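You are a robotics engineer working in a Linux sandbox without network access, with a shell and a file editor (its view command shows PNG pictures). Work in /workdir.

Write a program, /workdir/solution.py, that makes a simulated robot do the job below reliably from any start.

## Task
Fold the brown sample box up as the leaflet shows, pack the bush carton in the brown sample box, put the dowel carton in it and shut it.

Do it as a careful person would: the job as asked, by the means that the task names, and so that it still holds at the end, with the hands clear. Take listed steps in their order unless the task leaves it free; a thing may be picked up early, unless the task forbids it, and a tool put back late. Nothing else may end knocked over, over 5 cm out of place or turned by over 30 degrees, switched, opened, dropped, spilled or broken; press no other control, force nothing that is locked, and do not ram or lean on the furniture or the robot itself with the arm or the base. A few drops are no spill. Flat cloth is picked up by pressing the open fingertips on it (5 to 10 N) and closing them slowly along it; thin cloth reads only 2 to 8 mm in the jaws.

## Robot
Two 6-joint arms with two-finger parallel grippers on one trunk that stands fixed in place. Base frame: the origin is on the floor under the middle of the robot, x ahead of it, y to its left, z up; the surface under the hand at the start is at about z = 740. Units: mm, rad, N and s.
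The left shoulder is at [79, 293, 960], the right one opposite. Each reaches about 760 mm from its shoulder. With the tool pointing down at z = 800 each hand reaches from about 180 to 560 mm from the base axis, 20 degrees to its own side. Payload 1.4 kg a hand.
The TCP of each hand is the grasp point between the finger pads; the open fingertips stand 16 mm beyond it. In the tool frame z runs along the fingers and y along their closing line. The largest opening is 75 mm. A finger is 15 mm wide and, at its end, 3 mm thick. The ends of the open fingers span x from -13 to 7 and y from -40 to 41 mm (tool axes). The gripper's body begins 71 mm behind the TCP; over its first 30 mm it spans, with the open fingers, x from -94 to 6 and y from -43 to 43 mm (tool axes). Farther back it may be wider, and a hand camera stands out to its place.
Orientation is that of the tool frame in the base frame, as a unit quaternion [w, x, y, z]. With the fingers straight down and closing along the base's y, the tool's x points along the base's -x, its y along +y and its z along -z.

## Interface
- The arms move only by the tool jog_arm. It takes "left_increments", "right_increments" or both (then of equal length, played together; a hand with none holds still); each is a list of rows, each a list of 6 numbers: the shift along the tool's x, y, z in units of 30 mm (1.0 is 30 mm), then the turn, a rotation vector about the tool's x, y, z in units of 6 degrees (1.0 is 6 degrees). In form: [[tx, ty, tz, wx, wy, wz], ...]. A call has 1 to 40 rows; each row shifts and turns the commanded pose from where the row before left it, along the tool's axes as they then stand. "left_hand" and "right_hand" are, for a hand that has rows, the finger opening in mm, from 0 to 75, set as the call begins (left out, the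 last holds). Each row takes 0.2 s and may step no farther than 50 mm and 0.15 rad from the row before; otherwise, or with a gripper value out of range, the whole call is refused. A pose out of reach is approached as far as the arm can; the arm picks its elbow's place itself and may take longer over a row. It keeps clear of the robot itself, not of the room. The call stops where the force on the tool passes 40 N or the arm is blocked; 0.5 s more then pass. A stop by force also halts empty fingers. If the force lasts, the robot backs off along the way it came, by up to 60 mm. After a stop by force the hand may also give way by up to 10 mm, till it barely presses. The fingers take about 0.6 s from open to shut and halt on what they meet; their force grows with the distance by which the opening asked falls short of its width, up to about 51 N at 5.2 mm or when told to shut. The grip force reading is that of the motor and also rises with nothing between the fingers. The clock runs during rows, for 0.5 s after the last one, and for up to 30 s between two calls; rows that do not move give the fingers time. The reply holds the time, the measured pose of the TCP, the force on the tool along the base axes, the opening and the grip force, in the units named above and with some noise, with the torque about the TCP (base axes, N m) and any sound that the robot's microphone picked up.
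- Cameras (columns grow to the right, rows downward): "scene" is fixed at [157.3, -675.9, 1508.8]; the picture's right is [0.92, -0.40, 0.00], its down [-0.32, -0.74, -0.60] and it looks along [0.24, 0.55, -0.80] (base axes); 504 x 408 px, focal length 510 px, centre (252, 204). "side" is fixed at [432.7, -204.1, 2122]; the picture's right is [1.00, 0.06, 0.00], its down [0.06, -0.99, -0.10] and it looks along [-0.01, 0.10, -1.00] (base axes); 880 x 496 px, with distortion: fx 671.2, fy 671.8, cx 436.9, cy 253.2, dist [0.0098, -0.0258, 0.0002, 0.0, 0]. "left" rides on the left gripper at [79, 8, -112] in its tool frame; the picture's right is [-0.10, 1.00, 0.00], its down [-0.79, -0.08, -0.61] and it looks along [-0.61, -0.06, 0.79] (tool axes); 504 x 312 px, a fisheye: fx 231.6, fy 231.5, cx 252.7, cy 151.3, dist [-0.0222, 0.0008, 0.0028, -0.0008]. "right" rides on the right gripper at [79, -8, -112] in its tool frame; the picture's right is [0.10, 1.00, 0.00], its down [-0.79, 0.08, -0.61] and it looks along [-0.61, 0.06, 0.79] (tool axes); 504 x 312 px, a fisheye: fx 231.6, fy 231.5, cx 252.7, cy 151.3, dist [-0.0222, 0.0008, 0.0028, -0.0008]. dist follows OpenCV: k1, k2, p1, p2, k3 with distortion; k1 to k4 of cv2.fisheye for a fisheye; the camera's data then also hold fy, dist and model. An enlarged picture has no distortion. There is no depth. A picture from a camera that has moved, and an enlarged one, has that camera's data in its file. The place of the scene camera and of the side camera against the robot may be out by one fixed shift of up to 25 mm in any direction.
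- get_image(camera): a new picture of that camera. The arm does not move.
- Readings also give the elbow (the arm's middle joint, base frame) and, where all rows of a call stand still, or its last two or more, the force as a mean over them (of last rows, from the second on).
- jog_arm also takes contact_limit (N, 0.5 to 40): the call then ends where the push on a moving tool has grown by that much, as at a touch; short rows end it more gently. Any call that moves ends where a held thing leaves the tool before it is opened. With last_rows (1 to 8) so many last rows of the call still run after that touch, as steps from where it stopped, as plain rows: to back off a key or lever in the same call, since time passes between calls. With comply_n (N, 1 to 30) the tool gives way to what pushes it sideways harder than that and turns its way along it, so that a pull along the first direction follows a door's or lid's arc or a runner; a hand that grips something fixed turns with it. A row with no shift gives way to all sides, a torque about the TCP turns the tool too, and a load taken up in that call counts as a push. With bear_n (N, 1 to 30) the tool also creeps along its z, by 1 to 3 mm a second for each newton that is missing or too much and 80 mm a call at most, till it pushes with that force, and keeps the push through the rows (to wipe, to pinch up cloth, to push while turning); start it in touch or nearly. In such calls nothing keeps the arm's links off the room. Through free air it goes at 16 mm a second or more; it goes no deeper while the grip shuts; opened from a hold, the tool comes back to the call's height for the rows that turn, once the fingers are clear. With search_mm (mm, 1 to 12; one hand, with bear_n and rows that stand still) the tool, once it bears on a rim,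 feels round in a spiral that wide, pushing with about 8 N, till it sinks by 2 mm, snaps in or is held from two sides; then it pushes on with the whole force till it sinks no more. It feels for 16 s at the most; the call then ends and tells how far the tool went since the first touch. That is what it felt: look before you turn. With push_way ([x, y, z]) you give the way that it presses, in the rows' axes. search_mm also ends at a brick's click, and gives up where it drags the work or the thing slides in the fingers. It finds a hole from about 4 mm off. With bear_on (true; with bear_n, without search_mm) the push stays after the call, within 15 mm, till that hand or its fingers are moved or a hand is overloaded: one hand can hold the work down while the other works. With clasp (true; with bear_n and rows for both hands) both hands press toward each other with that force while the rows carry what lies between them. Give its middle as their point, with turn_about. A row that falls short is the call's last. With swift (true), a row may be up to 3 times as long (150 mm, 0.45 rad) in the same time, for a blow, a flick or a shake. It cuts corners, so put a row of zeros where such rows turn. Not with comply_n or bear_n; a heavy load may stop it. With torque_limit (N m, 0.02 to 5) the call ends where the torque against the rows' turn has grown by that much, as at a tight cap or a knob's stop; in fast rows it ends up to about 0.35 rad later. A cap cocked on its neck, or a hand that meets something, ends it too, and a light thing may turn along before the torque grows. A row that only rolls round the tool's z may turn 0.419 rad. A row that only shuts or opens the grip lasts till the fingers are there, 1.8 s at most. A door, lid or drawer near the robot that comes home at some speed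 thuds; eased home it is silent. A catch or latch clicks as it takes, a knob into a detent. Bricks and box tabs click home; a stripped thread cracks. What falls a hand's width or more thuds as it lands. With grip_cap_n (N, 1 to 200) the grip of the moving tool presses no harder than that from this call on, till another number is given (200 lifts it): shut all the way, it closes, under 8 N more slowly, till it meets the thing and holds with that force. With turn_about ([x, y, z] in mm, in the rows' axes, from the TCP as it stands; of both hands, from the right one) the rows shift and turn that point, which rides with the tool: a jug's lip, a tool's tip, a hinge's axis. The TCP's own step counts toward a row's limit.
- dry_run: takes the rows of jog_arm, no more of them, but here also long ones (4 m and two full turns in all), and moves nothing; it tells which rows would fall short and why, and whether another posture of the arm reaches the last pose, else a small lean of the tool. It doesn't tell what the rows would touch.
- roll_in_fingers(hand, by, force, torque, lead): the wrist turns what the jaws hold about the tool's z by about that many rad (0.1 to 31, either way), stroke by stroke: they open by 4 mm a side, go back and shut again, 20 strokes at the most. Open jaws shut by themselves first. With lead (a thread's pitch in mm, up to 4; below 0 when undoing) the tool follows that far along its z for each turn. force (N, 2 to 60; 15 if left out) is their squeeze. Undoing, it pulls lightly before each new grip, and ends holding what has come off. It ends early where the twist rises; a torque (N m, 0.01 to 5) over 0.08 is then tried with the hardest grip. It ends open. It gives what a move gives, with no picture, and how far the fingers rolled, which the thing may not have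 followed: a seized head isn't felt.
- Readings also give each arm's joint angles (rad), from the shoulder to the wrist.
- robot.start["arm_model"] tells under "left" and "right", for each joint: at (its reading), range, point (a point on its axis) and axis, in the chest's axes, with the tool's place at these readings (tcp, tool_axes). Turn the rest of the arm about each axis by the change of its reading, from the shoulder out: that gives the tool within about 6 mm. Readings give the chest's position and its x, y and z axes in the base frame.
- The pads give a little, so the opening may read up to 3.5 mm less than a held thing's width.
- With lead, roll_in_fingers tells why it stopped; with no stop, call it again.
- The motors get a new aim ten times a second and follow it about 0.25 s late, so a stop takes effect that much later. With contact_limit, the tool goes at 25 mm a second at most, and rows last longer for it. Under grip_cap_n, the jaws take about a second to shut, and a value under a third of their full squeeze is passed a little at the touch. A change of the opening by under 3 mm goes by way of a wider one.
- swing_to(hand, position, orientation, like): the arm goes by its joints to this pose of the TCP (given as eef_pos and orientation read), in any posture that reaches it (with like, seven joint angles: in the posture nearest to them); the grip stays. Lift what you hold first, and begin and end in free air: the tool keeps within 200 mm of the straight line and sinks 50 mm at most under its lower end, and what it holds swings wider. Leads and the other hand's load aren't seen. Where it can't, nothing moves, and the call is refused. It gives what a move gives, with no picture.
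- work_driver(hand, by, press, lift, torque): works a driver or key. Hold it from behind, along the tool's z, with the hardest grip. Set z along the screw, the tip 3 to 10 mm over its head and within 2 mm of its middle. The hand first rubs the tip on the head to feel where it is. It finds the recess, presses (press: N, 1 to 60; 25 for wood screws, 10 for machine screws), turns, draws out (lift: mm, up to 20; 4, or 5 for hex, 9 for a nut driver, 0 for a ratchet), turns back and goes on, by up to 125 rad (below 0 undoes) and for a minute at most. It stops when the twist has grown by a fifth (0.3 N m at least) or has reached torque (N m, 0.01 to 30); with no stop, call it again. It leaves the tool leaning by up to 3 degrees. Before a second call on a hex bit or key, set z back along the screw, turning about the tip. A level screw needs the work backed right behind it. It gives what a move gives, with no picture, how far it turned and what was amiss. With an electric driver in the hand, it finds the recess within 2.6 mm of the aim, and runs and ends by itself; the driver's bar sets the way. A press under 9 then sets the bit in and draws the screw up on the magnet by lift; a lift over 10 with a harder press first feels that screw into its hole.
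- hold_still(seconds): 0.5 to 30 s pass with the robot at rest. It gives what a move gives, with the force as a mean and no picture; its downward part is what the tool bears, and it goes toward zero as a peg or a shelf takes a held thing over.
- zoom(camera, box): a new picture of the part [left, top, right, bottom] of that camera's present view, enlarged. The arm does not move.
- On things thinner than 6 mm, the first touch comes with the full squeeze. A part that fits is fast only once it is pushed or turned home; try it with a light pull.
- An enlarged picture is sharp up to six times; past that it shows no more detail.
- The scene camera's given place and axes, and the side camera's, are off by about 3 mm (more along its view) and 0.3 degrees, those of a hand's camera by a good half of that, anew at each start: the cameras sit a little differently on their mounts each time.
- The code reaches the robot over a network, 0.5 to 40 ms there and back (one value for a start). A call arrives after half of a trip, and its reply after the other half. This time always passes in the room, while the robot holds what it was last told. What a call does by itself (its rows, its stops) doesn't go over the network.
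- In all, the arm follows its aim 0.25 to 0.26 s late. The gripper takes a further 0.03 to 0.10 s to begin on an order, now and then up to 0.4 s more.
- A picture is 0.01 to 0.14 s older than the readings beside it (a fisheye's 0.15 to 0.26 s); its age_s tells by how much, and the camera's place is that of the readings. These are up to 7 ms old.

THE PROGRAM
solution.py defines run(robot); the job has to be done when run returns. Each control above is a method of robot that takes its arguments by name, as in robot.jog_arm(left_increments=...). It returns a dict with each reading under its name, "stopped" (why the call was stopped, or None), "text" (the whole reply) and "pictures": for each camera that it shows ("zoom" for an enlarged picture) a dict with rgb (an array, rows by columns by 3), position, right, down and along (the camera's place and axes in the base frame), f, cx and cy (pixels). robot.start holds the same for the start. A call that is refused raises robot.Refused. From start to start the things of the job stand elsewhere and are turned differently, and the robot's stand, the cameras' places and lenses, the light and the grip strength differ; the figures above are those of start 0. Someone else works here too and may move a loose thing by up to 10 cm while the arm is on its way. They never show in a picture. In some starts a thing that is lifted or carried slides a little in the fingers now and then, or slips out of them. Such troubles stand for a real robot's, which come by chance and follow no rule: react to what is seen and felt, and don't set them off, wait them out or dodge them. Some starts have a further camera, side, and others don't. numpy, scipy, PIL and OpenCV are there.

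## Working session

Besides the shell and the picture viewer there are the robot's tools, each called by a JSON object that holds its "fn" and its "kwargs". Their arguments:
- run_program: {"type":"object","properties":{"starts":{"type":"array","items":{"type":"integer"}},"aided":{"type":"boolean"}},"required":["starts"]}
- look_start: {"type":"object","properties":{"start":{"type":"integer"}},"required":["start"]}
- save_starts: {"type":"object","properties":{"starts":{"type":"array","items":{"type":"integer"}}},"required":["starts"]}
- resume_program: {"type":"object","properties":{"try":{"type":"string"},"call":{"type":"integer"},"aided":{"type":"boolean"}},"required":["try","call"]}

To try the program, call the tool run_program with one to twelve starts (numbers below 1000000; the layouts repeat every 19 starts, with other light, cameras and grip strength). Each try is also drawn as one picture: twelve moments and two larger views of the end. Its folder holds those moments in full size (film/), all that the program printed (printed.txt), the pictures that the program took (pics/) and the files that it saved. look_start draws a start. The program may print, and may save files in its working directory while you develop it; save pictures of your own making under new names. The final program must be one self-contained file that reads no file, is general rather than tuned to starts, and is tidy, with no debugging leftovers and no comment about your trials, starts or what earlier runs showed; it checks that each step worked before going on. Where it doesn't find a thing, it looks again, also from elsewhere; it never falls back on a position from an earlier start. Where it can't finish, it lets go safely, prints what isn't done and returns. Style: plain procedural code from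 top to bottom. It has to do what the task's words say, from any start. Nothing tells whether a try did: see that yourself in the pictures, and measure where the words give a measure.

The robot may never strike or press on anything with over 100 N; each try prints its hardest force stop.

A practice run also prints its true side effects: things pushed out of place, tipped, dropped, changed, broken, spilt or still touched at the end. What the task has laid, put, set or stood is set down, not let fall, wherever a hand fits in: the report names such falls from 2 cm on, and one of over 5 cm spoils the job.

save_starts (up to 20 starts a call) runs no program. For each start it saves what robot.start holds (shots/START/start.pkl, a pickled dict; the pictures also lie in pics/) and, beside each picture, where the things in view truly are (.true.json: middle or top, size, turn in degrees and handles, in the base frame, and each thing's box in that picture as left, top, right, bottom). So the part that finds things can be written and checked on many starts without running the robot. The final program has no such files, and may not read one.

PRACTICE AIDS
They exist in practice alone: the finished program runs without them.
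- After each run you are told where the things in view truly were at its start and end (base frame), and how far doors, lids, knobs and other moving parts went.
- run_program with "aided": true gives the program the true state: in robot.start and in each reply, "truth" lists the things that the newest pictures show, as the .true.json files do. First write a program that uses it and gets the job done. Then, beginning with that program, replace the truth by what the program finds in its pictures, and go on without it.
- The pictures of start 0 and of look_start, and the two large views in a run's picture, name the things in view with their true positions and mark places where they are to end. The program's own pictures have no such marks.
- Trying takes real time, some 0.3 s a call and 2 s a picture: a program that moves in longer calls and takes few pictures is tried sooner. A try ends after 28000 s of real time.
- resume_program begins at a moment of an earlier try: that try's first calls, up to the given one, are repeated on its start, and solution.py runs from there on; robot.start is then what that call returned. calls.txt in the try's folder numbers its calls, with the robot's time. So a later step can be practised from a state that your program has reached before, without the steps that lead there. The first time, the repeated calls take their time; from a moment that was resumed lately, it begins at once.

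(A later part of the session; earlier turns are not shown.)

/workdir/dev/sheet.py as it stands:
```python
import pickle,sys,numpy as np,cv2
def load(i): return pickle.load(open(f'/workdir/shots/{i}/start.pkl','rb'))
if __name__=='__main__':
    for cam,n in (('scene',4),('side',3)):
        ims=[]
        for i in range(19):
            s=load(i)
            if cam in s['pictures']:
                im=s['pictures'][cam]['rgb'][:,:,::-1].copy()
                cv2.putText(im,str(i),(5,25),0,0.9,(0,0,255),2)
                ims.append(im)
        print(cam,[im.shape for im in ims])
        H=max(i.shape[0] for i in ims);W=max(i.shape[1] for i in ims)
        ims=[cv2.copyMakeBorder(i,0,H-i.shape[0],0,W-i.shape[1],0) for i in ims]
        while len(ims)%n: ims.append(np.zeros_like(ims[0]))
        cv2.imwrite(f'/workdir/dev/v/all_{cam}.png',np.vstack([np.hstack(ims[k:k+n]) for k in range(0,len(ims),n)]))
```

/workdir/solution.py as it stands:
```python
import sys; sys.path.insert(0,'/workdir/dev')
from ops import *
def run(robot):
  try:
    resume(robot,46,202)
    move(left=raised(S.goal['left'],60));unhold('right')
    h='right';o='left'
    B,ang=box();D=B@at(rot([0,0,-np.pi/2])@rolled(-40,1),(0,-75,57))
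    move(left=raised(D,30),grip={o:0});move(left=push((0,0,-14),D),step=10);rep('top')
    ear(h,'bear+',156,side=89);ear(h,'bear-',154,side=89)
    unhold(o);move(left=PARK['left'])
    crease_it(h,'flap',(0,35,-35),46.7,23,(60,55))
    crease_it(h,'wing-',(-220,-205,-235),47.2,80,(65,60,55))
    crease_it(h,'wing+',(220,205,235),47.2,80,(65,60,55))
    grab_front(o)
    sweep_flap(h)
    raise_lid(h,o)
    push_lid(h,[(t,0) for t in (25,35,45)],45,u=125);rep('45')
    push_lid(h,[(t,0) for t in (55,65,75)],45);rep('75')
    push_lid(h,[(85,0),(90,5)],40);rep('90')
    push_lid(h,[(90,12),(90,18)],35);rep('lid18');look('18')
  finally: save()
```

```bash
cd /workdir/dev; cat geo.py kin.py lib.py
```

```text
import numpy as np, cv2
from scipy.spatial.transform import Rotation as Rot

def mirror(poly):
    return [(-x, y) for x, y in poly[::-1]]
def both(half):
    return half + mirror(half)
def flip(poly):
    return [(x, -y) for x, y in poly[::-1]]
SIDE = [(91.5, -73.8), (146.8, -73.8), (146.8, 73.8), (91.5, 73.8)]
EAR = [(94.6, 73.3), (144.8, 73.3), (144.8, 112.5), (135.0, 133.2), (94.6, 133.2)]
WING = [(87, 138.2), (93.5, 139.8), (100.5, 143.3), (109, 150), (117, 158.3), (126, 172.5), (134.2, 189.5), (134.2, 249.6), (87, 268.3)]
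# name: parent, point on the crease, crease direction, outline
PANELS = {
    'base': (None, (0, 0), (1, 0), both([(91.5, -76.5), (91.5, 76.5)])),
    'side+': ('base', (91.5, 0), (0, -1), SIDE),
    'side-': ('base', (-91.5, 0), (0, 1), mirror(SIDE)),
    'fear+': ('side+', (0, -73.3), (-1, 0), flip(EAR)),
    'fear-': ('side-', (0, -73.3), (-1, 0), mirror(flip(EAR))),
    'bear+': ('side+', (0, 73.3), (1, 0), EAR),
    'bear-': ('side-', (0, 73.3), (1, 0), mirror(EAR)),
    'front': ('base', (0, -76.5), (-1, 0), both([(92.8, -132.2), (92.8, -76.5)])),
    'top': ('front', (0, -131.5), (-1, 0), both([(88.7, -138.4), (88.7, -131.5)])),
    'inner': ('top', (0, -138.4), (-1, 0), both([(33, -192.1), (34.7, -195), (65.8, -195), (67.5, -192.1), (86, -192.1), (88.6, -138.4)])),
    'back': ('base', (0, 76.5), (1, 0), both([(91.5, 76.5), (91.5, 132.2)])),
    'lid': ('back', (0, 131.7), (1, 0), both([(87.7, 131.7), (87.7, 275)])),
    'wing+': ('lid', (87, 0), (0, -1), WING),
    'wing-': ('lid', (-87, 0), (0, 1), mirror(WING)),
    'flap': ('lid', (0, 274.8), (1, 0), both([(82.3, 274.8), (70.3, 321.5)])),
}
def pose(R=np.eye(3), p=(0, 0, 0)):
    T = np.eye(4); T[:3, :3] = R; T[:3, 3] = p
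    return T
def rot(v):
    return cv2.Rodrigues(np.asarray(v, float))[0]
def rotvec(R):
    return Rot.from_matrix(R).as_rotvec()
def turn(axis, point, angle):
    R = rot(np.asarray(axis, float) * angle)
    return pose(R, point - R @ np.asarray(point, float))
def inv(T):
    return pose(T[:3, :3].T, -T[:3, :3].T @ T[:3, 3])
def apply(T, P):
    return np.asarray(P, float) @ T[:3, :3].T + T[:3, 3]
def panel_frames(ang):
    F = {}
    for n, (par, pt, ax, _) in PANELS.items():
        F[n] = np.eye(4) if par is None else F[par] @ turn((*ax, 0), (*pt, 1.5), np.radians(ang.get(n, 0)))
    return F
def flat_pose(x, y, yaw, z=740):
    return pose(rot([0, 0, yaw]), (x, y, z))
def cam_pose(pic):
    R = np.array([pic['right'], pic['down'], pic['along']]).T
    u, _, vt = np.linalg.svd(R)
    return pose(u @ vt, pic['position'])
def pixels(pic, Pc):
    x, y, z = Pc[..., 0], Pc[..., 1], Pc[..., 2]
    model = pic.get('model')
    if model == 'fisheye':
        r = np.hypot(x, y) + 1e-9
        t = np.arctan2(r, z); k = pic['dist']
        s = t * (1 + t**2 * (k[0] + t**2 * (k[1] + t**2 * (k[2] + t**2 * k[3])))) / r
        a, b = x * s, y * s
    else:
        z = np.maximum(z, 1e-3)
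        a, b = x / z, y / z
        if 'dist' in pic:
            k1, k2, p1, p2, k3 = pic['dist']
            r2 = np.minimum(a * a + b * b, 2.0)
            g = 1 + r2 * (k1 + r2 * (k2 + r2 * k3))
            a, b = a * g + 2 * p1 * a * b + p2 * (r2 + 2 * a * a), b * g + p1 * (r2 + 2 * b * b) + 2 * p2 * a * b
    return np.stack([pic['cx'] - 0.5 + pic['f'] * a, pic['cy'] - 0.5 + pic.get('fy', pic['f']) * b], -1)
import numpy as np
from geo import *
J6=[0,1,3,4,5,6]
def arm_from(start,h):
    m=start['arm_model'][h]
    ax=np.array(m['axis'])[J6];ax/=np.linalg.norm(ax,axis=1)[:,None]
    u,_,vt=np.linalg.svd(np.array(m['tool_axes']).T)
    c=np.array([0,0,start['chest position'][2]])
    return dict(at=np.array(m['at'])[J6],range=np.array(m['range'])[J6],point=np.array(m['point'])[J6]+c,axis=ax,tool=pose(u@vt,m['tcp']+c))
def fk(A,q):
    T=np.eye(4);pts=[];axs=[];fr=[]
    for i in range(6):
        pts.append(apply(T,A['point'][i]));axs.append(T[:3,:3]@A['axis'][i])
        T=T@turn(A['axis'][i],A['point'][i],q[i]-A['at'][i]);fr.append(T)
    return T@A['tool'],np.array(pts),np.array(axs)
def jac(T,pts,axs): return np.c_[np.cross(axs,T[:3,3]-pts),axs].T
def ik(A,G,q,it=30):
    for _ in range(it):
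        T,p,a=fk(A,q);Jm=jac(T,p,a);Jm[3:]*=200
        e=np.r_[G[:3,3]-T[:3,3],200*rotvec(G[:3,:3]@T[:3,:3].T)]
        if np.linalg.norm(e)<0.05: break
        d=np.linalg.solve(Jm.T@Jm+25*np.eye(6),Jm.T@e)
        q=q+d*min(1,0.5/abs(d).max());q[:5]=np.clip(q[:5],*A['range'][:5].T);q[5]=(q[5]+np.pi)%(2*np.pi)-np.pi
    return q,np.linalg.norm(e)
def grav(T,pts,axs):
    com=np.array([(pts[1]+pts[2])/2,(pts[2]+pts[3])/2,(pts[3]+pts[4])/2,(pts[4]+pts[5])/2,apply(T,[-40,0,-90])])
    m=np.array([1.47,0.98,0.47,0.4,0.55]);tau=np.zeros(6)
    for i in range(1,6):
        tau[i]=np.cross((com[i-1:]-pts[i])/1000,np.outer(m[i-1:],[0,0,-9.81])).sum(0)@axs[i]
    return tau
import numpy as np, cv2, pickle, time
from scipy.optimize import least_squares
from geo import *
from kin import *
import vis0
np.set_printoptions(suppress=True,linewidth=220)
H = ('left', 'right')
class S: pass
SIG = np.r_[[.015] * 3, [.04] * 3, [12] * 3, [.0003, .001, .001, .005, .005, .005], [1.5] * 3, [.003] * 3]
def read_pose(r, h):
    w, x, y, z = r[h + '_orientation']
    return pose(Rot.from_quat([x, y, z, w]).as_matrix(), r[h + '_eef_pos'])
def init(robot, start=None):
    S.robot = robot; S.r = robot.start; S.n = 0; S.log = []; S.hist = {}; S.var = {}
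    st = start or robot.start
    S.scene = {k: v for k, v in st['pictures']['scene'].items() if k != 'rgb'}
    S.arm = {h: arm_from(st, h) for h in H}
    S.cmd = {h: read_pose(S.r, h) for h in H}
    S.q = {h: joints(h) for h in H}
    S.cal = {h: np.zeros(21) for h in H}
    S.goal = {h: where(h) for h in H}
    S.push = {h: np.zeros(6) for h in H}
def joints(h):
    return ik(S.arm[h], read_pose(S.r, h), np.array(S.r[h + '_joint angles'])[J6])[0]
def true_pose(h, q, x=None):
    x = S.cal[h] if x is None else x
    A = S.arm[h]
    return pose(p=x[6:9]) @ fk(A, q + x[:6] + x[9:15] * grav(*fk(A, q)))[0]
def where(h): return true_pose(h, joints(h))
def solve(h, G, q):
    x = S.cal[h]; A = S.arm[h]
    qt, e = ik(A, pose(p=-x[6:9]) @ G, q + x[:6])
    q = qt - x[:6] - x[9:15] * grav(*fk(A, qt - x[:6]))
    return q, e + 200 * np.abs(q - np.clip(q, *A['range'].T)).sum()
def tool(p, z=(0, 0, -1), x=(-1, 0, 0)):
    z = np.array(z, float); z /= np.linalg.norm(z)
    x = np.array(x, float); x -= z * (x @ z); x /= np.linalg.norm(x)
    return pose(np.array([x, np.cross(z, x), z]).T, p)
def at(R, p, tip=(0, 0, 16)):
    return pose(R, np.asarray(p, float) - R @ np.asarray(tip, float))
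def facing(az, pitch=0, roll=0):
    """tool x toward azimuth az; pitch>0 leans the top backward (fingertips lead); roll about the tool's x"""
    return rot([0, 0, np.radians(az)]) @ rot([0, -np.radians(pitch), 0]) @ rot([np.radians(roll), 0, 0]) @ np.diag([1., -1, -1])
def between(A, B, t):
    return pose(A[:3, :3] @ rot(rotvec(A[:3, :3].T @ B[:3, :3]) * t), A[:3, 3] + (B[:3, 3] - A[:3, 3]) * t)
def densify(A, path, step, astep):
    out = []
    for B in path:
        n = int(max(1, np.ceil(np.linalg.norm(B[:3, 3] - A[:3, 3]) / step), np.ceil(np.linalg.norm(rotvec(A[:3, :3].T @ B[:3, :3])) / astep)))
        out += [between(A, B, (k + 1) / n) for k in range(n)]; A = B
    return out
def rows(A, path):
    out = []
    for B in path:
        D = inv(A) @ B
        out.append([float(v) for v in np.r_[D[:3, 3] / 30, np.degrees(rotvec(D[:3, :3])) / 6]]); A = B
    return out
GAIN = np.array([80, 80, 80, 10, 10, 10.])
def push(F, T, tip=(0, 0, 16)):
    """a waypoint: pose T and the wrench about the TCP of force F (world, N) exerted at tip"""
    F = np.asarray(F, float)
    return T, np.r_[F, np.cross(T[:3, :3] @ tip, F) / 1000]
def move(step=25, astep=0.12, still=0, grip={}, opts={}, dry=False, **paths):
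    G = {}
    for h, p in paths.items():
        A, wa = S.goal[h], S.push[h]; G[h] = []
        for w in p if isinstance(p, list) else [p]:
            B, wb = w if isinstance(w, tuple) else (w, np.zeros(6))
            seg = densify(A, [B], step, astep)
            m = max(len(seg), int(np.ceil(np.linalg.norm((wb - wa)[:3]) / 2)))
            G[h] += [(between(A, B, k / m), wa + (wb - wa) * k / m) for k in range(1, m + 1)]
            A, wa = B, wb
    n = max(len(p) for p in G.values()) + still
    G = {h: p + [p[-1]] * (n - len(p)) for h, p in G.items()}
    Q = {}; P = {}
    for h in G:
        q = S.q[h]; Q[h] = []; P[h] = []
        for T, w in G[h]:
            q, e = solve(h, T, q); Q[h].append(q)
            if e > 1: raise RuntimeError(f'UNREACHABLE {h} {T[:3, 3].round()} {q.round(2)} {e:.1f}')
            Jm = jac(*fk(S.arm[h], q)); Jm[:3] /= 1000
            qc = q + Jm.T @ w / GAIN
            qk = np.clip(qc, S.arm[h]['range'][:, 0] + 0.01, S.arm[h]['range'][:, 1] - 0.01)
            if abs(qk - qc).max() > 0.011: print('push clipped', qc.round(2))
            P[h].append(fk(S.arm[h], qk)[0])
    if getattr(S.robot, 'mock', 0) == 1: clear_check(Q, grip)
    for k in range(0, n, 40):
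        a = {h + '_increments': rows(S.cmd[h], p[k:k + 40]) for h, p in P.items()}
        if dry: return S.robot.dry_run(**a)['text']
        a.update({h + '_hand': g for h, g in grip.items()})
        keep(); S.r = S.robot.jog_arm(**a, **opts); S.n += 1
        j = min(n, k + 40) - 1
        for h in P: S.cmd[h], (S.goal[h], S.push[h]), S.q[h] = P[h][j], G[h][j], Q[h][j]
        extra = [l for l in S.r['text'].split('\n') if not l.startswith(('left_', 'right_', 'time_s', 'chest', 'left joints', 'right joints', 'stops so far'))]
        if extra: print('   [%d]' % S.n, extra)
        if S.r['stopped'] or 'out of reach' in S.r['text']:
            if not S.r['stopped']: raise RuntimeError('short')
            print('STOP', S.n, S.r['stopped'])
            for h in H: S.cmd[h] = read_pose(S.r, h); S.q[h] = joints(h); S.goal[h] = where(h); S.push[h] = np.zeros(6)
            break
    return S.r
def felt(h):
    """force that the tool exerts, from the servo deflection"""
    q = joints(h); qc = ik(S.arm[h], S.cmd[h], q)[0]
    Jm = jac(*fk(S.arm[h], q))[:3] / 1000
    wgt = 1 / np.array([.5, .5, .5, .08, .08, .08])
    return np.linalg.lstsq(Jm.T * wgt[:, None], GAIN * (qc - q) * wgt, rcond=None)[0]
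def snap(cam, box=None, tag=''):
    keep()
    r = S.robot.get_image(camera=cam) if box is None else S.robot.zoom(camera=cam, box=[int(b) for b in box])
    S.n += 1
    p = list(r['pictures'].values())[0]
    S.truth = r.get('truth')
    S.log.append(dict(n=S.n, cam=cam, tag=tag, pic=p, r={k: v for k, v in S.r.items() if k not in ('pictures', 'text')}, cmd=dict(S.cmd), truth=S.truth, tp={h: where(h) for h in H}))
    return p
def save():
    keep(); pickle.dump(S.log, open('log.pkl', 'wb')); pickle.dump(S.hist, open('hist.pkl', 'wb'))
KEEP = ('width', 'cmd', 'q', 'cal', 'goal', 'push', 'scene', 'arm', 'var')
def keep():
    import copy
    S.width = {h: S.r[h + '_width'] for h in H}
    S.hist[S.n] = {k: (getattr(S, k) if k in ('scene', 'arm') else copy.deepcopy(getattr(S, k))) for k in KEEP}
def resume(robot, run, n):
    import glob
    S.robot = robot; S.r = robot.start; S.n = n; S.log = []
    S.hist = {k: v for k, v in pickle.load(open(glob.glob(f'/workdir/runs/{run:03d}_*')[0] + '/hist.pkl', 'rb')).items() if k <= n}
    for k, v in S.hist[n].items(): setattr(S, k, v)
def wait(t):
    keep(); S.r = S.robot.hold_still(seconds=t); S.n += 1
def box():
    t = {NAMES.get(e['name'][17:], e['name']): e for e in S.r['truth']}
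    P = []; Q = []
    for n, p in (('side+', (91.5, 0)), ('side-', (-91.5, 0)), ('front', (0, -76.5)), ('back', (0, 76.5))):
        if n in t: P.append(p); Q.append(t[n]['pivot'][:2])
    if 'lid' in t and abs(t.get('back', {'now': 9})['now']) < 3: P.append((0, 131.7)); Q.append(t['lid']['pivot'][:2])
    P.append((0, 0)); Q.append(t['brown sample box']['centre'][:2])
    P = np.array(P) @ [1, 1j]; Q = np.array(Q) @ [1, 1j]
    y = np.angle(((Q - Q.mean()) * np.conj(P - P.mean())).sum()); c = Q.mean() - P.mean() * np.exp(1j * y)
    ang = S.var.setdefault('ang', {n: 0 for n in PANELS}); S.seen = [n for n in t if 'now' in t[n]]
    ang.update({n: t[n]['now'] for n in S.seen})
    return flat_pose(c.real, c.imag, y), dict(ang)
def rep(tag):
    B, a = box(); b = truth_state(S.r['truth'])[1]
    print(S.n, tag, B[:2, 3].round(1), round(np.degrees(np.arctan2(B[1, 0], B[0, 0])) % 360, 1), *([f'z{b[2]} tilt{b[4]}'] if b[2] > 742 or b[4] > 1 else []), ' '.join(f'{k}:{v:.0f}' + '?' * (k not in S.seen) for k, v in a.items() if abs(v - S.var.setdefault('told', {}).get(k, 0)) > .9 and not S.var['told'].update({k: v})), 'w', S.r['left_width'], S.r['right_width'])
NAMES = {'right side': 'side+', 'left side': 'side-', 'right front ear': 'fear+', 'left front ear': 'fear-', 'right back ear': 'bear+', 'left back ear': 'bear-', 'front wall': 'front', 'wall top': 'top', 'inner wall': 'inner', 'back wall': 'back', 'lid': 'lid', 'right lid wing': 'wing+', 'left lid wing': 'wing-', 'lid flap': 'flap'}
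def truth_state(truth):
    ang = {NAMES[t['name'][17:]]: t['now'] for t in truth if t['name'][17:] in NAMES}
    b = [t for t in truth if t['name'] == 'brown sample box']
    return ang, (b[0]['centre'] + [b[0]['yaw'], b[0]['tilt']] if b else None)
def look(tag, p=None, w=260, cam='scene'):
    box = None
    if p is not None:
        sc = S.scene; Pc = apply(inv(cam_pose(sc)), p); u = pixels(sc, Pc); a = w / 2 * sc['f'] / Pc[2]
        box = [max(0, u[0] - a), max(0, u[1] - a * .8), min(504, u[0] + a), min(408, u[1] + a * .8)]
    snap(cam, box, tag)
    ang, b = truth_state(S.truth or [])
    print(S.n, tag, 'picture')
def pose_error(A, B):
    D = inv(A) @ B
    return np.r_[D[:3, 3], rotvec(D[:3, :3])]
def eye(h, q, X, x): return true_pose(h, q, x) @ X @ pose(rot(x[18:]), x[15:18])
def fit_cal(h, obs):
    def res(y):
        return np.concatenate([W @ pose_error(C, eye(h, q, X, y * SIG)) for q, X, C, W in obs] + [y])
    s = least_squares(res, np.zeros(21), loss='soft_l1', f_scale=2)
    S.cal[h] = s.x * SIG
    print(h, 'cal rms', s.fun[:-21].std().round(2), (S.cal[h] * np.where(SIG < 1, 57.3, 1)).round(2))

def spheres(h, q, w):
    x = S.cal[h]; T, p, a = fk(S.arm[h], q + x[:6]); T = pose(p=x[6:9]) @ T; p = p + x[6:9]
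    L = []; line = lambda a, b, n: np.linspace(np.array(a, float), np.array(b, float), n)
    for s in (1, -1):
        y = s * (w / 2 + 3)
        L += [('finger', apply(T, (u * (-4 - .93 * d) * .9, y + s * .14 * d, 11 - d)), 5 + .1 * d) for d in (0, 15, 30, 50, 72) for u in (0, .5, 1)]
    L += [('body', apply(T, (x, y, -86)), 16) for x in (-79, -56, -32, -9) for y in (-28, 0, 28)]
    L += [('motor', apply(T, (-44.7, 0, z)), 32) for z in (-125, -145, -165)]
    e = 8 if h == 'left' else -8
    L += [('stalk', apply(T, v), 8) for v in line((-10, 0, -128), (79, e, -118), 8)] + [('camera', apply(T, (84, e, -118)), 20)]
    L += [('wrist', v, 42) for v in line(p[4], p[3], 4)] + [('forearm', v, 34) for v in line(p[3], p[2], 9)] + [('upper', v, 40) for v in line(p[2], p[1], 6)]
    return [l[0] for l in L], np.array([l[1] for l in L]), np.array([l[2] for l in L])
def clearance(q, w):
    (na, pa, ra), (nb, pb, rb) = (spheres(h, q[h], w[h]) for h in H)
    D = np.linalg.norm(pa[:, None] - pb[None], axis=2) - ra[:, None] - rb[None]
    i, j = np.unravel_index(D.argmin(), D.shape)
    return D[i, j], na[i], nb[j]
def clear_check(Q, grip):
    w = {h: grip.get(h, S.r[h + '_width']) for h in H}; n = len(list(Q.values())[0])
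    c = min((*clearance({h: Q[h][k] if h in Q else S.q[h] for h in H}, w), k) for k in range(n))
    if c[0] < 35: print('  CLEAR', S.n + 1, round(c[0]), c[1:], n)
    for h in Q:
        m = min((min(np.minimum(q - S.arm[h]['range'][:, 0], S.arm[h]['range'][:, 1] - q)), k) for k, q in enumerate(Q[h]))
        if m[0] < 0.08: print('  JOINT', S.n + 1, h, Q[h][m[1]].round(2))
        b = []
        for q in Q[h]:
            na, p, r = spheres(h, q, w[h]); k = (p[:, 2] - r < 870) & (p[:, 2] + r > 790) & np.array([v != 'upper' for v in na])
            if k.any(): b.append((p[k, 0] - r[k]).min())
        if b and min(b) < 200: print('  BODY', S.n + 1, h, round(min(b)))
def margin(h, path, w=20, why=False):
    """how comfortably the arm runs through these poses: below 0 it can't"""
    o = H[h == 'left']; q = S.q[h].copy(); q6 = None; lo, hi = S.arm[h]['range'].T; m = []
    for T in path:
        T, wr = T if isinstance(T, tuple) else (T, np.zeros(6))
        q, e = solve(h, T, q)
        if e > 1: q, e = solve(h, T, q)
        if e > 1 or (q6 is not None and abs(q[5] - q6) > 2.6): return (-99, 'reach') if why else -99
        q6 = q[5]
        Jm = jac(*fk(S.arm[h], q)); Jm[:3] /= 1000
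        qc = q + Jm.T @ wr / GAIN
        na, p, r = spheres(h, qc, w)
        k = (p[:, 2] - r < 870) & (p[:, 2] + r > 790) & np.array([v != 'upper' for v in na])
        d = np.minimum(np.minimum(q, qc) - lo, hi - np.maximum(q, qc))
        m += [(round(d.min() * 200 - 10), 'joint%d' % d.argmin()), (round(np.min((p[:, 0] - r)[k], initial=999) - 195), 'body'), (round(clearance({h: q, o: S.q[o]}, {h: w, o: S.r[o + '_width']})[0] - 28), 'other')]
    return min(m) if why else min(m)[0]
def choose(h, make, variants, want=15):
    best = None
    for v in variants:
        m = margin(h, make(*v), why=True)
        if best is None or m[0] > best[0][0]: best = m, v
        if m[0] > want: break
    print('choose', h, best)
    return best[1]

def transit(h, G, grip=None, opts={}):
    """to pose G by the joints, never lower than the lower end"""
    q0 = S.q[h]; q1 = solve(h, G, q0)[0]; q1, e = solve(h, G, q1); A = S.goal[h]
    n = int(np.ceil(max(abs(q1 - q0).max() / 0.1, 1))); path = []
    for k in range(1, n):
        T = true_pose(h, q0 + (q1 - q0) * k / n)
        T[2, 3] = max(T[2, 3], A[2, 3] + (G[2, 3] - A[2, 3]) * k / n)
        path.append(T)
    return move(**{h: path + [G]}, step=40, astep=0.145, grip={} if grip is None else {h: grip}, opts=opts)
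def panel_points(B, ang, step=4):
    F = panel_frames(ang); out = {}
    for n, (_, _, _, poly) in PANELS.items():
        poly = np.array(poly, float); lo, hi = poly.min(0), poly.max(0)
        g = np.stack(np.meshgrid(*[np.arange(a, b, step) for a, b in zip(lo, hi)]), -1).reshape(-1, 2)
        e = np.concatenate([np.linspace(a, b, int(np.linalg.norm(b - a) / 2) + 2) for a, b in zip(poly, np.roll(poly, -1, 0))])
        g = np.r_[g[vis0.inside(poly, g)], e]
        out[n] = apply(B @ F[n], np.c_[g, np.full(len(g), 1.5)])
    return out
def gaps(h, T, w, P):
    x, y, z = apply(inv(T), P).T; d = 16 - z; ay = abs(y) - w / 2
    fin = np.max([x - 7, (-8 - .93 * d - x) * .73, -ay, (ay - 3 - .29 * np.minimum(d, 71)) * .96, -d, d - 88], 0)
    body = np.max([x - 6, -94 - x, abs(y) - 43, z + 71, -101 - z], 0)
    motor = np.max([np.hypot(x + 44.7, y) - 32, z + 101, -200 - z], 0)
    e = 8 if h == 'left' else -8
    cam = np.sqrt((x - 84) ** 2 + (y - e) ** 2 + (z + 118) ** 2) - 20
    stalk = np.max([np.hypot(y - e / 2, z + 123) - 8, x - 79, -10 - x], 0)
    return dict(root=np.where(d > 30, fin, 99), tip=np.where(d <= 30, fin, 99), body=body, motor=motor, cam=cam, stalk=stalk)
def touch(h, T, w, B, ang, lim=6, skip=()):
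    T = T[0] if isinstance(T, tuple) else T
    PP = panel_points(B, ang); g = np.mgrid[-150:151:5, -150:151:5].reshape(2, -1).T
    PP['table'] = np.c_[g + T[:2, 3], np.full(len(g), 738.5)]
    return [f'{n}/{k}:{v.min() - 1.5:.0f}' for n, P in PP.items() if n not in skip for k, v in gaps(h, T, w, P).items() if v.min() - 1.5 < lim and not (k == 'tip' and n == 'table')]
```

```bash
cd /workdir/dev; cat ops.py
```

```text
from lib import *
PARK={'left':tool((280,330,930)),'right':tool((280,-380,930))}
UP=np.array([0,0,1.])
def crease(B,n,along=0,ang={}):
    par,pt,ax,_=PANELS[n]
    R=np.array([[-ax[1],ax[0],0],[-ax[0],-ax[1],0],[0,0,1.]]).T
    return B@panel_frames(ang)[par]@pose(R,(*pt,0))@pose(p=(0,along,0))
def home_az(h,p): return np.degrees(np.arctan2(*(S.arm[h]['point'][0]-p)[1::-1]))
def lean(h,p,tilt,daz=0):
    a=home_az(h,p)
    return at(facing(a,-tilt)@rot([0,0,-np.radians(daz)]),p)
def raised(T,d): return pose(p=(0,0,d))@T
def tip(h): return apply(where(h),(0,0,16))
def rolled(r,s): return rot([0,-np.radians(r),0])@facing(90*s)
def drag(B,G,pts,N=8):
    def T(h,B): 
        p=apply(B,(*pts[h],2));return lean(h,p,20)
    move(**{h:raised(T(h,B),50) for h in pts},grip={h:0 for h in pts})
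    move(**{h:[raised(T(h,B),5),push((0,0,-N),T(h,B))] for h in pts},step=12)
    off={h:tip(h)-apply(B,(*pts[h],2)) for h in pts}
    for k in range(3):
        P={}
        for h in pts:
            d=(apply(G,(*pts[h],2))+off[h]-tip(h))*[1,1,0];L=np.linalg.norm(d)
            P[h]=(d/max(L,6)*.4*N-N*UP,L)
        print('err',[P[h][1].round(1) for h in pts])
        if max(P[h][1] for h in pts)<4: break
        n=int(max(P[h][1] for h in pts)/12)+2
        move(**{h:[push(P[h][0],T(h,between(B,G,j/n))) for j in range(1,n+1)] for h in pts},step=50);B=G
        rep('drag')
    move(**{h:[push((0,0,-3),T(h,G)),raised(T(h,G),15),raised(T(h,G),60)] for h in pts});rep('up')
def calibrate(h,B):
    obs=[]
    c=B[:3,3]+[0,60 if h=='left' else -60,0]
    for dx,dy,z,daz,pitch,roll in ((0,0,130,0,-10,0),(-40,60,90,60,-15,0),(-40,-60,90,-60,-15,0),(0,60,60,-70,10,20),(0,-60,60,70,10,-20),(-60,0,150,0,10,0),(20,0,60,0,-35,0),(0,80,80,0,-10,25),(0,-30,80,0,-10,-25)):
        p=c+[dx,dy,z]
        T=pose(facing(home_az(h,p)+daz,pitch,roll),p)
        if solve(h,T,S.q[h])[1]>1: print('skip',dx,dy);continue
        move(**{h:T},still=1)
        pic=snap(h);C0=cam_pose(pic)
        C,n,m,cov,_=vis0.fit_cam(pic,C0,B)
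        cov=cov*0.5**2+np.diag([.4]*3+[.002]*3)**2
        obs.append((joints(h),inv(read_pose(S.r,h))@C0,C,np.linalg.cholesky(np.linalg.inv(cov)).T))
    move(**{h:PARK[h]})
    fit_cal(h,obs);S.goal[h]=true_pose(h,S.q[h])
def hold(h,p,N=14,tilt=25,daz=0):
    T=lean(h,p,tilt,daz)
    move(**{h:raised(T,90)},grip={h:0})
    move(**{h:[raised(T,8),push((0,0,-N),T)]},step=20)
def unhold(h,d=90):
    T=S.goal[h];move(**{h:[raised(T,4),raised(T,d)]})
def arc(r,th,out=0):
    t=np.radians(th);return np.array([r*np.cos(t)+out*np.sin(t),0,1.5+r*np.sin(t)-out*np.cos(t)])
FREE={'grip_cap_n':200}
def grip_of(h): return S.r[h+'_gripper_force']
def W(h): return S.r[h+'_width']
def ways(alongs,tops): return [(t,p,a,s) for t in tops for p in (0,15,25,-15,35) for a in alongs for s in (1,-1)]
def tell(h,n,t,C,s):
    T=inv(C)@where(h);i,o=apply(T,(0,-s*W(h)/2,16))[::2],apply(T,(0,s*W(h)/2,16))[::2];y=s*T[:3,1]
    print(S.n,t,'in',i.round(1),'out',o.round(1),'roll %.1f'%np.degrees(np.arctan2(y[2],y[0])),'w',W(h),'G',grip_of(h),'F',round(np.linalg.norm(S.r[h+'_force'])),'th',box()[1][n])
def lift_pass(h,n,alongs,width,dwell=6):
    B,ang=box();th0=ang[n]
    def path(top,pitch,along,s):
        C=crease(B,n,along,ang)
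        return [jaw(C,s,pitch,top,50,0,0,7),jaw(C,s,pitch,0,63,0,75),jaw(C,s,pitch,0,63,0,0,14),jaw(C,s,pitch,25,50,0,0,11)]
    top,pitch,along,s=choose(h,path,ways(alongs,(55,50,45)),8)
    C=crease(B,n,along,ang);span=width*np.cos(np.radians(th0))
    def A(*v,**k): return jaw(C,s,pitch,*v,**k)
    def inner(): return apply(inv(C)@where(h),(0,-s*W(h)/2,16))
    def say(t): tell(h,n,t,C,s)
    if th0<24:
        w=span+8;r0=-np.degrees(3/(span-3))
        transit(h,A(0,w,-2,75)[0],w,FREE)
        move(**{h:[A(r0,w,-2,8),A(r0,w,-2,1,13,f=.2)]},step=15);say('both')
        z=inner()[2]+.5;w=span-2
        for k in range(4):
            move(**{h:A(r0,w,span/2+1-w/2,z,13,f=.2)},grip={h:w},still=1);say('grip')
            if grip_of(h)>3 and inner()[0]>.5: break
            w-=3.2
        a=np.clip(inner()[0],0,7)
        move(**{h:A(4,W(h),a,z+1,16)},astep=.06);say('four')
        for r,N,g in ((11,16,99),(22,14,11),(37,11,8),(top,8,6)):
            if grip_of(h)<g: w-=3.2;a+=1
            move(**{h:A(r,w+2,a,z+2,N)},astep=.06,grip={h:w});say('lifted')
    else:
        w=span+14
        transit(h,A(0,w,-5,75)[0],w,FREE)
        move(**{h:[A(0,w,-5,6),A(0,w,-5,2.5,10)]},step=12)
        move(**{h:A(0,w-10,-5,2.5,11)},grip={h:0},opts={'grip_cap_n':5},still=6);say('close')
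        w=W(h)
        if w>12: move(**{h:[A(r,w-r/12,-3,2.5,N) for r,N in ((20,10),(top,7))]},astep=.06);say('rolled')
    wait(dwell)
    move(**{h:A(top,70,0,2.5,4)},grip={h:70},still=1,opts=FREE)
    move(**{h:[A(top,70,0,8),A(top*.7,70,-8,20),A(0,70,-12,80)]});rep('let go')
def over_pass(h,n,alongs,width,overs,dwell=7,carry=None):
    B,ang=box();span=width*np.cos(np.radians(ang[n]))
    def M(C,s,pitch,r,d,N=0,x=0):
        p=arc(d,90+r);return jaw(C,s,pitch,r,0,p[0]+x,p[2],N)
    def path(top,pitch,along,s):
        C=crease(B,n,along,ang);return [M(C,s,pitch,top,17,6),M(C,s,pitch,0,80,0,span/2),M(C,s,pitch,0,15,2),M(C,s,pitch,25,16,3)]
    top,pitch,along,s=choose(h,path,ways(alongs,overs),5)
    C=crease(B,n,along,ang)
    def A(*v,**k): return M(C,s,pitch,*v,**k)
    transit(h,A(0,80,x=span/2+1)[0],span+22,FREE)
    move(**{h:A(0,15,x=span/2+1)},step=15)
    move(**{h:A(0,15,2)},grip={h:0},opts={'grip_cap_n':15},step=5,still=4);tell(h,n,'pinch',C,s)
    move(**{h:[A(min(25,top),16,3),A(top,17,6)]},astep=.08);tell(h,n,'over',C,s)
    wait(dwell)
    move(**{h:A(-3,16,1)},astep=.1)
    if carry is not None:
        C=carry@inv(B)@C
        move(**{h:A(0,17)},step=12,astep=.04,still=1);rep('carried')
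    move(**{h:A(-3,16)},grip={h:45},still=2,opts=FREE)
    move(**{h:A(0,85)});rep('let go')
def crease_it(h,n,alongs,width,target,overs,carry=None):
    for k in range(6):
        a=box()[1][n]
        if a>target: return
        if a<40: lift_pass(h,n,alongs,width)
        else: over_pass(h,n,alongs,width,overs,carry=carry)
        if getattr(S.robot,'mock',0)==1: S.robot.ang[n]=30 if a<24 else 47 if a<40 else 88;S.r=S.robot.read()
def ear(h,n,over=140,dwell=7,depth=24,side=85):
    B,ang=box();sn='side'+n[-1];sx=1 if n[-1]=='+' else -1;sy=1 if n[0]=='b' else -1
    e0=ang[n];s0=ang[sn];rest=.63*(over-10)+2
    def E(v,e,sg=side,up=0):
        flip,pitch=v
        F=B@panel_frames({sn:sg,n:e})[n]
        R=rot([sy*np.radians(max(0,20-e)),0,0])@rot([0,0,sx*sy*np.radians(pitch)])@tool((0,0,0),(-sx,0,0),(0,sy*flip,0))[:3,:3]
        return raised(F@at(R,(sx*(144.8-depth),sy*(73.3+(45 if flip>0 else 42)),1.5)),up)
    v=choose(h,lambda *v:[E(v,e0,s0,depth+40)]+[E(v,e) for e in np.linspace(e0,over,6)],[(-1,0),(1,20),(-1,15),(1,30),(-1,-15),(1,10),(-1,30),(1,40)])
    transit(h,E(v,e0,s0,depth+40),36,FREE)
    move(**{h:E(v,e0,s0)},step=20)
    move(**{h:E(v,e0)},grip={h:4},still=1)
    move(**{h:[E(v,e) for e in np.linspace(e0+10,over,10)]},astep=.12);rep(n)
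    wait(dwell)
    move(**{h:[E(v,e) for e in np.linspace(over-10,rest,5)]})
    move(**{h:E(v,rest)},grip={h:20},opts={'grip_cap_n':200},still=1)
    move(**{h:E(v,rest,side,depth+40)});rep('off')
def jaw(C,s,pitch,r,w,a,z,N=0,f=1):
    tx=5 if pitch>0 else -8 if pitch<0 else 0
    return push((0,0,-N),C@at(rolled(r,s)@rot([0,-np.radians(pitch),0]),(a,0,z),(tx,-s*w/2,16)),(tx,-s*w/2*f,16))
def pick_pass(h,n,alongs,width):
    B,ang=box()
    def path(top,pitch,along,s):
        C=crease(B,n,along,ang)
        return [jaw(C,s,pitch,0,63,0,75),jaw(C,s,pitch,0,63,0,0,14),jaw(C,s,pitch,25,50,0,0,10),jaw(C,s,pitch,top,50,0,0,7)]
    return choose(h,path,[(t,p,a,s) for t in (55,50,45) for p in (0,15,25,-15) for a in alongs for s in (1,-1)],8)
def carton(name):
    t=[e for e in S.r['truth'] if e['name']==name][0]
    return flat_pose(*t['centre'][:2],np.radians(t['yaw']))
def shift_carton(h,A,G,lift=40):
    def T(F,flip,pitch,z): return F@at(facing(90-90*flip,pitch),(0,0,z))
    v=choose(h,lambda *v:[T(F,*v,z) for F in (A,G) for z in (5,lift+30)],[(f,p) for p in (0,15,-15,30,-30) for f in (1,-1)])
    move(**{h:T(A,*v,70)},grip={h:75},opts={'grip_cap_n':200})
    move(**{h:T(A,*v,5)},step=20)
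    move(**{h:T(A,*v,5)},grip={h:43},still=3);print('held',S.r[h+'_width'],S.r[h+'_gripper_force'])
    move(**{h:[T(A,*v,lift),raised(T(G,*v,lift),A[2,3]-G[2,3])]})
    move(**{h:T(G,*v,5)},step=15)
    move(**{h:T(G,*v,5)},grip={h:66},still=1)
    move(**{h:T(G,*v,lift+30)})
def front_roll(h,o,pitch=-22,along=48):
    B,ang=box();C=crease(B,'front',along);s=1
    def P(r,w,a,z,N=0): return jaw(C,s,pitch,r,w,a,z,N)
    def Q(z,N): return push((0,0,-N),P(0,10,-8.5,z)[0],(-90,0,-71))
    def say(t): rep(str(t)+str(apply(inv(C)@where(h),(-8,-s*S.r[h+'_width']/2,16))[::2].round())+f" F{np.linalg.norm(S.r[h+'_force']):.0f} G{S.r[h+'_gripper_force']:.0f}")
    move(**{h:P(-35,0,140,70)},grip={h:0})
    D=B@at(facing(90,-42),(0,45,2))
    move(**{o:raised(D,90)},grip={o:0})
    move(**{o:[raised(D,6),push((0,0,-14),D)]},step=20)
    move(**{h:[P(*p) for p in ((-35,0,135,6),(-35,0,95,6),(-35,0,80,35),(-25,0,50,72),(-20,0,10,88),(-15,0,-25,82),(-8,0,-40,70))]},step=12);say('swept')
    move(**{h:P(-4,72,-44,68)},grip={h:72},step=10);say('open')
    move(**{h:P(0,72,-46,42)},step=8);say('down')
    move(**{h:P(0,50,-46,40)},grip={h:50},step=4);say('gather')
    move(**{h:P(0,50,-45,30,4)},step=8,still=1);say('down')
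    for w in (34,30):
        move(**{h:P(0,10,-8.5,14,3)},grip={h:0},step=8,still=4);say('shut')
        move(**{h:P(0,w,-w+3,12,2)},grip={h:w},step=8,still=2);say(w)
    move(**{h:P(0,10,-8.5,12,2)},grip={h:0},step=8,still=4);say('shut')
    move(**{h:Q(10,0)},grip={h:11},still=1);say('loose')
    for N in (6,12,17):
        move(**{h:Q(9,N)},still=2);say(N)
    wait(4);say('wait')
    move(**{h:Q(12,0)},grip={h:16},still=2);say('loose')
    move(**{h:P(0,60,-45,14)},grip={h:60},still=2);say('open')
    move(**{h:P(-15,60,-45,90)});rep('up')
    unhold(o)
def flatten(h,n,alongs,width,th,dwell=7):
    B,ang=box();a=-width-8
    def path(top,pitch,along,s):
        C=crease(B,n,along,ang);return [jaw(C,s,pitch,8,75,a,80),jaw(C,s,pitch,8,75,a,2,12),jaw(C,s,pitch,top,60,a,2,12)]
    top,pitch,along,s=choose(h,path,ways(alongs,(30,)),8)
    C=crease(B,n,along,ang)
    def A(*v,**k): return jaw(C,s,pitch,*v,**k)
    def O(r,w,x,z,N): return jaw(C,s,pitch,r,-w,x,z,N)
    def say(t): tell(h,n,t,C,s)
    transit(h,A(6,75,a+12,80)[0],75,FREE)
    move(**{h:[A(6,75,a+12,30),A(8,75,a,10),A(8,75,a,2,12)]},step=15);say('anchor')
    move(**{h:A(30,75,a,2,12)},astep=.08);say('roll')
    for w in (65,55,45,35,25):
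        move(**{h:A(30,w,a-3,2,12)},grip={h:w});say('close')
    z=3+28*np.tan(np.radians(180-th))
    move(**{h:O(15,45,-28,max(z,14),0)},grip={h:45},astep=.08);say('open')
    move(**{h:O(-2,45,-28,z-2,8*(z<6))},astep=.08,still=1);say('flat')
    wait(dwell);say('wait')
    move(**{h:[O(0,45,-20,25,0),O(0,45,10,30,0),O(0,45,15,80,0)]});rep('let go')
def stick(B,y,z,pitch,x=0,F=(0,0,0)):
    """fingertips' leading corner at (x,y,z) of the box frame, camera toward the box's front"""
    return push(B[:3,:3]@np.array(F,float),B@at(rot([0,0,np.pi/2])@rolled(-pitch,-1),(x,y,z),(0,3,16)))
def wall_grip(B,pitch,along=0,up=0): return B@at(facing(0,pitch),(along,-73,30+up))
def grab_front(o,along=0):
    B,ang=box()
    pitch,=choose(o,lambda p:[wall_grip(B,p,along,u) for u in (0,70)],[(-10,),(-20,),(-30,)])
    transit(o,wall_grip(B,pitch,along,70),45,FREE)
    move(**{o:wall_grip(B,pitch,along)},step=15)
    move(**{o:wall_grip(B,pitch,along)},grip={o:0},opts={'grip_cap_n':20},still=4);rep('grabbed')
def let_go(o,w=45,d=70):
    T=S.goal[o];move(**{o:T},grip={o:w},opts=FREE,still=1);move(**{o:raised(T,d)})
def sweep_flap(h):
    B,ang=box();Y=274.8
    transit(h,stick(B,Y+60,70,30)[0],0,FREE)
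    move(**{h:[stick(B,Y+a,z,p) for a,z,p in ((55,14,35),(25,22,35),(0,34,25),(-2,34,25))]},step=10,still=1);rep('swept')
    wait(7);rep('wait')
    move(**{h:[stick(B,Y+a,z,p) for a,z,p in ((40,30,35),(60,70,45))]});rep('let go')
def lid_point(back,lid,u,v=0):
    F=panel_frames({'back':back,'lid':lid})['lid']
    return apply(F,(0,131.7+u,v))
def raise_lid(h,o,tilt=12):
    B,ang=box();T=S.goal[o]
    move(**{o:B@turn((1,0,0),(0,-78,0),np.radians(tilt))@inv(B)@T,h:stick(B,335,70,45)},astep=.05);rep('tilted')
    move(**{h:[stick(B,320,20,45),stick(B,250,20,45)]},step=20)
    move(**{o:raised(T,-2)},astep=.05);rep('under')
def push_lid(h,steps,pitch=35,u=115,F=(0,0,0)):
    B,ang=box()
    move(**{h:[stick(B,*lid_point(b,l,u)[1:],pitch,F=F) for b,l in steps]},step=15)
```

```bash
cd /workdir; for r in 053 054; do echo "== $r"; cat runs/${r}_start0/solution.py; tail -30 runs/${r}_start0/printed.txt | cut -c1-220; done; ls runs/055_start0; cat dev/mock.py
```

```text
== 053
import sys; sys.path.insert(0,'/workdir/dev')
from ops import *
def run(robot):
  try:
    resume(robot,52,350)
    h='right';o='left'
    let_go(o);B,ang=box();D=B@at(rot([0,0,-np.pi/2])@rolled(-40,1),(0,-75,57))
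    move(left=raised(D,30),grip={o:0});move(left=push((0,0,-12),D),step=10);rep('top')
    ear(h,'bear+',154,side=89);ear(h,'bear-',154,side=89)
    unhold(o)
    transit(h,stick(box()[0],335,90,45)[0],0)
    grab_front(o);raise_lid(h,o);look('under')
    push_lid(h,[(t,0) for t in (25,35,45)],45,u=125);rep('45')
    push_lid(h,[(t,0) for t in (55,65,75)],45);rep('75')
    push_lid(h,[(85,0),(90,5)],40);rep('90');look('up')
    wait(6)
    push_lid(h,[(90,12),(90,20)],35);rep('lid20')
    wait(3);look('20')
    B,ang=box()
    def P(r,w,y,z): return B@at(rot([0,0,-np.pi/2])@rolled(-r,1)@rot([0,np.radians(10),0]),(0,y,z),(0,w/2,16))
    move(left=P(0,30,-78,32),grip={o:30},opts=FREE,still=1);rep('open')
    move(left=[P(20,30,-78,48),P(40,30,-78,50)],astep=.08);rep('rolled');look('stop')
    for l,p in ((35,25),(50,15),(62,5)):
        push_lid(h,[(90,l)],p);rep(f'lid{l}')
    look('62')
  finally: save()
354 top [410.    2.4] 170.2 side+:89 side-:89 fear+:90? fear-:90 bear+:80 bear-:81 front:90 top:79 inner:100 wing+:88 wing-:89 flap:103 w 0.0 0.0
choose right ((25, 'other'), (-1, 0))
358 bear+ [403.8   7. ] 174.4 bear+:145 w 0.0 4.2
362 off [401.6   8.7] 174.5 bear+:87 w 0.0 20.0
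choose right ((-12, 'other'), (1, 10))
366 bear- [404.2   8.7] 173.9 bear-:151 w 0.0 4.2
370 off [404.2   9. ] 173.7 bear-:90 w 0.0 20.0
choose left ((119, 'joint3'), (-10,))
375 grabbed [405.2   1. ] 173.0 inner:102 w 9.0 0.0
376 tilted [406.    2.8] 173.1 z756.0 tilt11  w 9.0 0.0
378 under [406.   4.] 173.1 lid:5 w 9.0 0.0
379 under picture
380 45 [406.   2.] 173.1 z744.0 tilt2 lid:12 w 9.0 0.0
381 75 [406.    4.2] 173.3 z743.0 tilt1 back:63 w 9.0 0.0
382 90 [406.    4.2] 173.3 bear+:89 back:84 lid:10 w 9.0 0.0
383 up picture
385 lid20 [406.    4.2] 173.3 bear+:90 top:78 back:90 lid:16 w 9.0 0.0
387 20 picture
388 open [407.4   7.2] 171.5 top:77 lid:14 w 30.2 0.0
389 rolled [407.6   7.2] 171.3  w 30.2 0.0
390 stop picture
391 lid35 [407.6   7.8] 171.3 lid:31 w 30.2 0.0
392 lid50 [407.6   8. ] 171.3 lid:46 w 30.2 0.0
393 lid62 [407.6   8. ] 171.3 lid:59 w 30.0 0.0
394 62 picture
== 054
import sys; sys.path.insert(0,'/workdir/dev')
from ops import *
def run(robot):
  try:
    resume(robot,53,394)
    h='right';o='left'
    B,ang=box()
    move(left=B@pose(p=(0,-60,25))@inv(B)@S.goal[o]);rep('left away')
    for l,p in ((68,0),(75,0),(82,0),(90,0)):
        push_lid(h,[(90,l)],p);rep(f'lid{l}')
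    look('90')
    for N in (5,12):
        push_lid(h,[(90,90)],0,F=(0,0,-N));rep(f'N{N}')
    wait(8);rep('wait')
    for l in (88,84,75,60):
        push_lid(h,[(90,l)],0);rep(f'back{l}')
    look('60')
  finally: save()
395 left away [407.6   8. ] 171.3  w 30.0 0.0
396 lid68 [407.8   9. ] 171.1 lid:66 w 30.0 0.0
397 lid75 [407.8   9.2] 171.1 lid:72 w 30.0 0.0
398 lid82 [407.8   9.2] 171.1 lid:78 w 30.0 0.0
399 lid90 [407.8   9.2] 171.1 lid:86 w 30.0 0.0
400 90 picture
401 N5 [407.8   9.2] 171.1 lid:93 w 30.0 0.0
402 N12 [407.8   9. ] 171.1  w 30.0 0.0
403 wait [407.8   9. ] 171.1  w 30.0 0.0
404 back88 [407.    9.2] 171.1 back:90 lid:90 w 30.0 0.0
405 back84 [406.8   9.2] 171.1 back:88 lid:89 w 30.0 0.0
406 back75 [406.6   9.2] 171.3 back:87 lid:82 w 30.0 0.0
407 back60 [406.6   9.4] 171.1 back:85 lid:68 w 30.0 0.0
408 60 picture
calls.txt
film
film.png
hist.pkl
log.pkl
pics
printed.txt
solution.py
import sys,glob,re,os,runpy
sys.path.insert(0,'/workdir/dev')
import lib
from lib import *
import sheet
src=open('/workdir/solution.py').read()
m=re.search(r'resume\(robot, ?(\d+), ?(\d+)\)',src)
st=sheet.load(0)
class Mock:
    mock=1
    def __init__(s):
        s.B=flat_pose(*np.load('/workdir/dev/true_poses.npy')[0]);s.ang={}
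        s.T={h:read_pose(st,h) for h in H};s.w={h:75 for h in H};s.q={h:np.array(st[h+'_joint angles'])[J6] for h in H};s.A={h:arm_from(st,h) for h in H}
        if m:
            hs=pickle.load(open(glob.glob(f'/workdir/runs/{int(m[1]):03d}_*')[0]+'/hist.pkl','rb'))[int(m[2])]
            s.T=dict(hs['cmd']);s.q=dict(hs['q']);s.w=dict(hs.get('width',s.w));s.ang=dict(hs['var'].get('ang',{}));s.A=hs['arm']
        if len(sys.argv)>1: v=eval(sys.argv[1]);s.B=flat_pose(v[0],v[1],np.radians(v[2]))
        if len(sys.argv)>2: s.ang.update(eval(sys.argv[2]))
        s.start={**st,**s.read()}
    def read(s):
        r={'stopped':None,'text':'time_s','pictures':{'x':st['pictures']['scene']},'time_s':0}
        for h in H:
            x,y,z,w=Rot.from_matrix(s.T[h][:3,:3]).as_quat()
            s.q[h]=ik(s.A[h],s.T[h],s.q[h])[0]
            r.update({h+'_eef_pos':s.T[h][:3,3],h+'_orientation':[w,x,y,z],h+'_width':s.w[h],h+'_gripper_force':0,h+'_joint angles':np.insert(s.q[h],2,0),h+'_force':[0,0,0]})
        inv_n={v:k for k,v in NAMES.items()}
        r['truth']=[dict(name='brown sample box',centre=list(s.B[:3,3]),yaw=0,tilt=0)]+[dict(name='brown sample box '+inv_n[n],now=s.ang.get(n,0),pivot=apply(s.B,(*PANELS[n][1],1))) for n in inv_n]
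        r['truth']+=[dict(name='bush carton',centre=[469,204,748],yaw=14),dict(name='dowel carton',centre=[366,298,748],yaw=-1)]
        return r
    def jog_arm(s,**k):
        for h in H:
            for v in k.get(h+'_increments',[]):
                v=np.array(v)
                if np.linalg.norm(v[:3])*30>50 or np.linalg.norm(v[3:])*np.radians(6)>.15: print('  ROW TOO LONG',S.n+1,v.round(2))
                s.T[h]=s.T[h]@pose(rot(np.radians(v[3:]*6)),v[:3]*30);s.q[h]=ik(s.A[h],s.T[h],s.q[h],4)[0]
            s.w[h]=k.get(h+'_hand',s.w[h])
            assert 0<=s.w[h]<=75
        return s.read()
    def __getattr__(s,n): return lambda **k:s.read()
os.chdir('/tmp')
lib.rep=lambda *a:None
runpy.run_path('/workdir/solution.py')['run'](Mock())
print('mock done')
```

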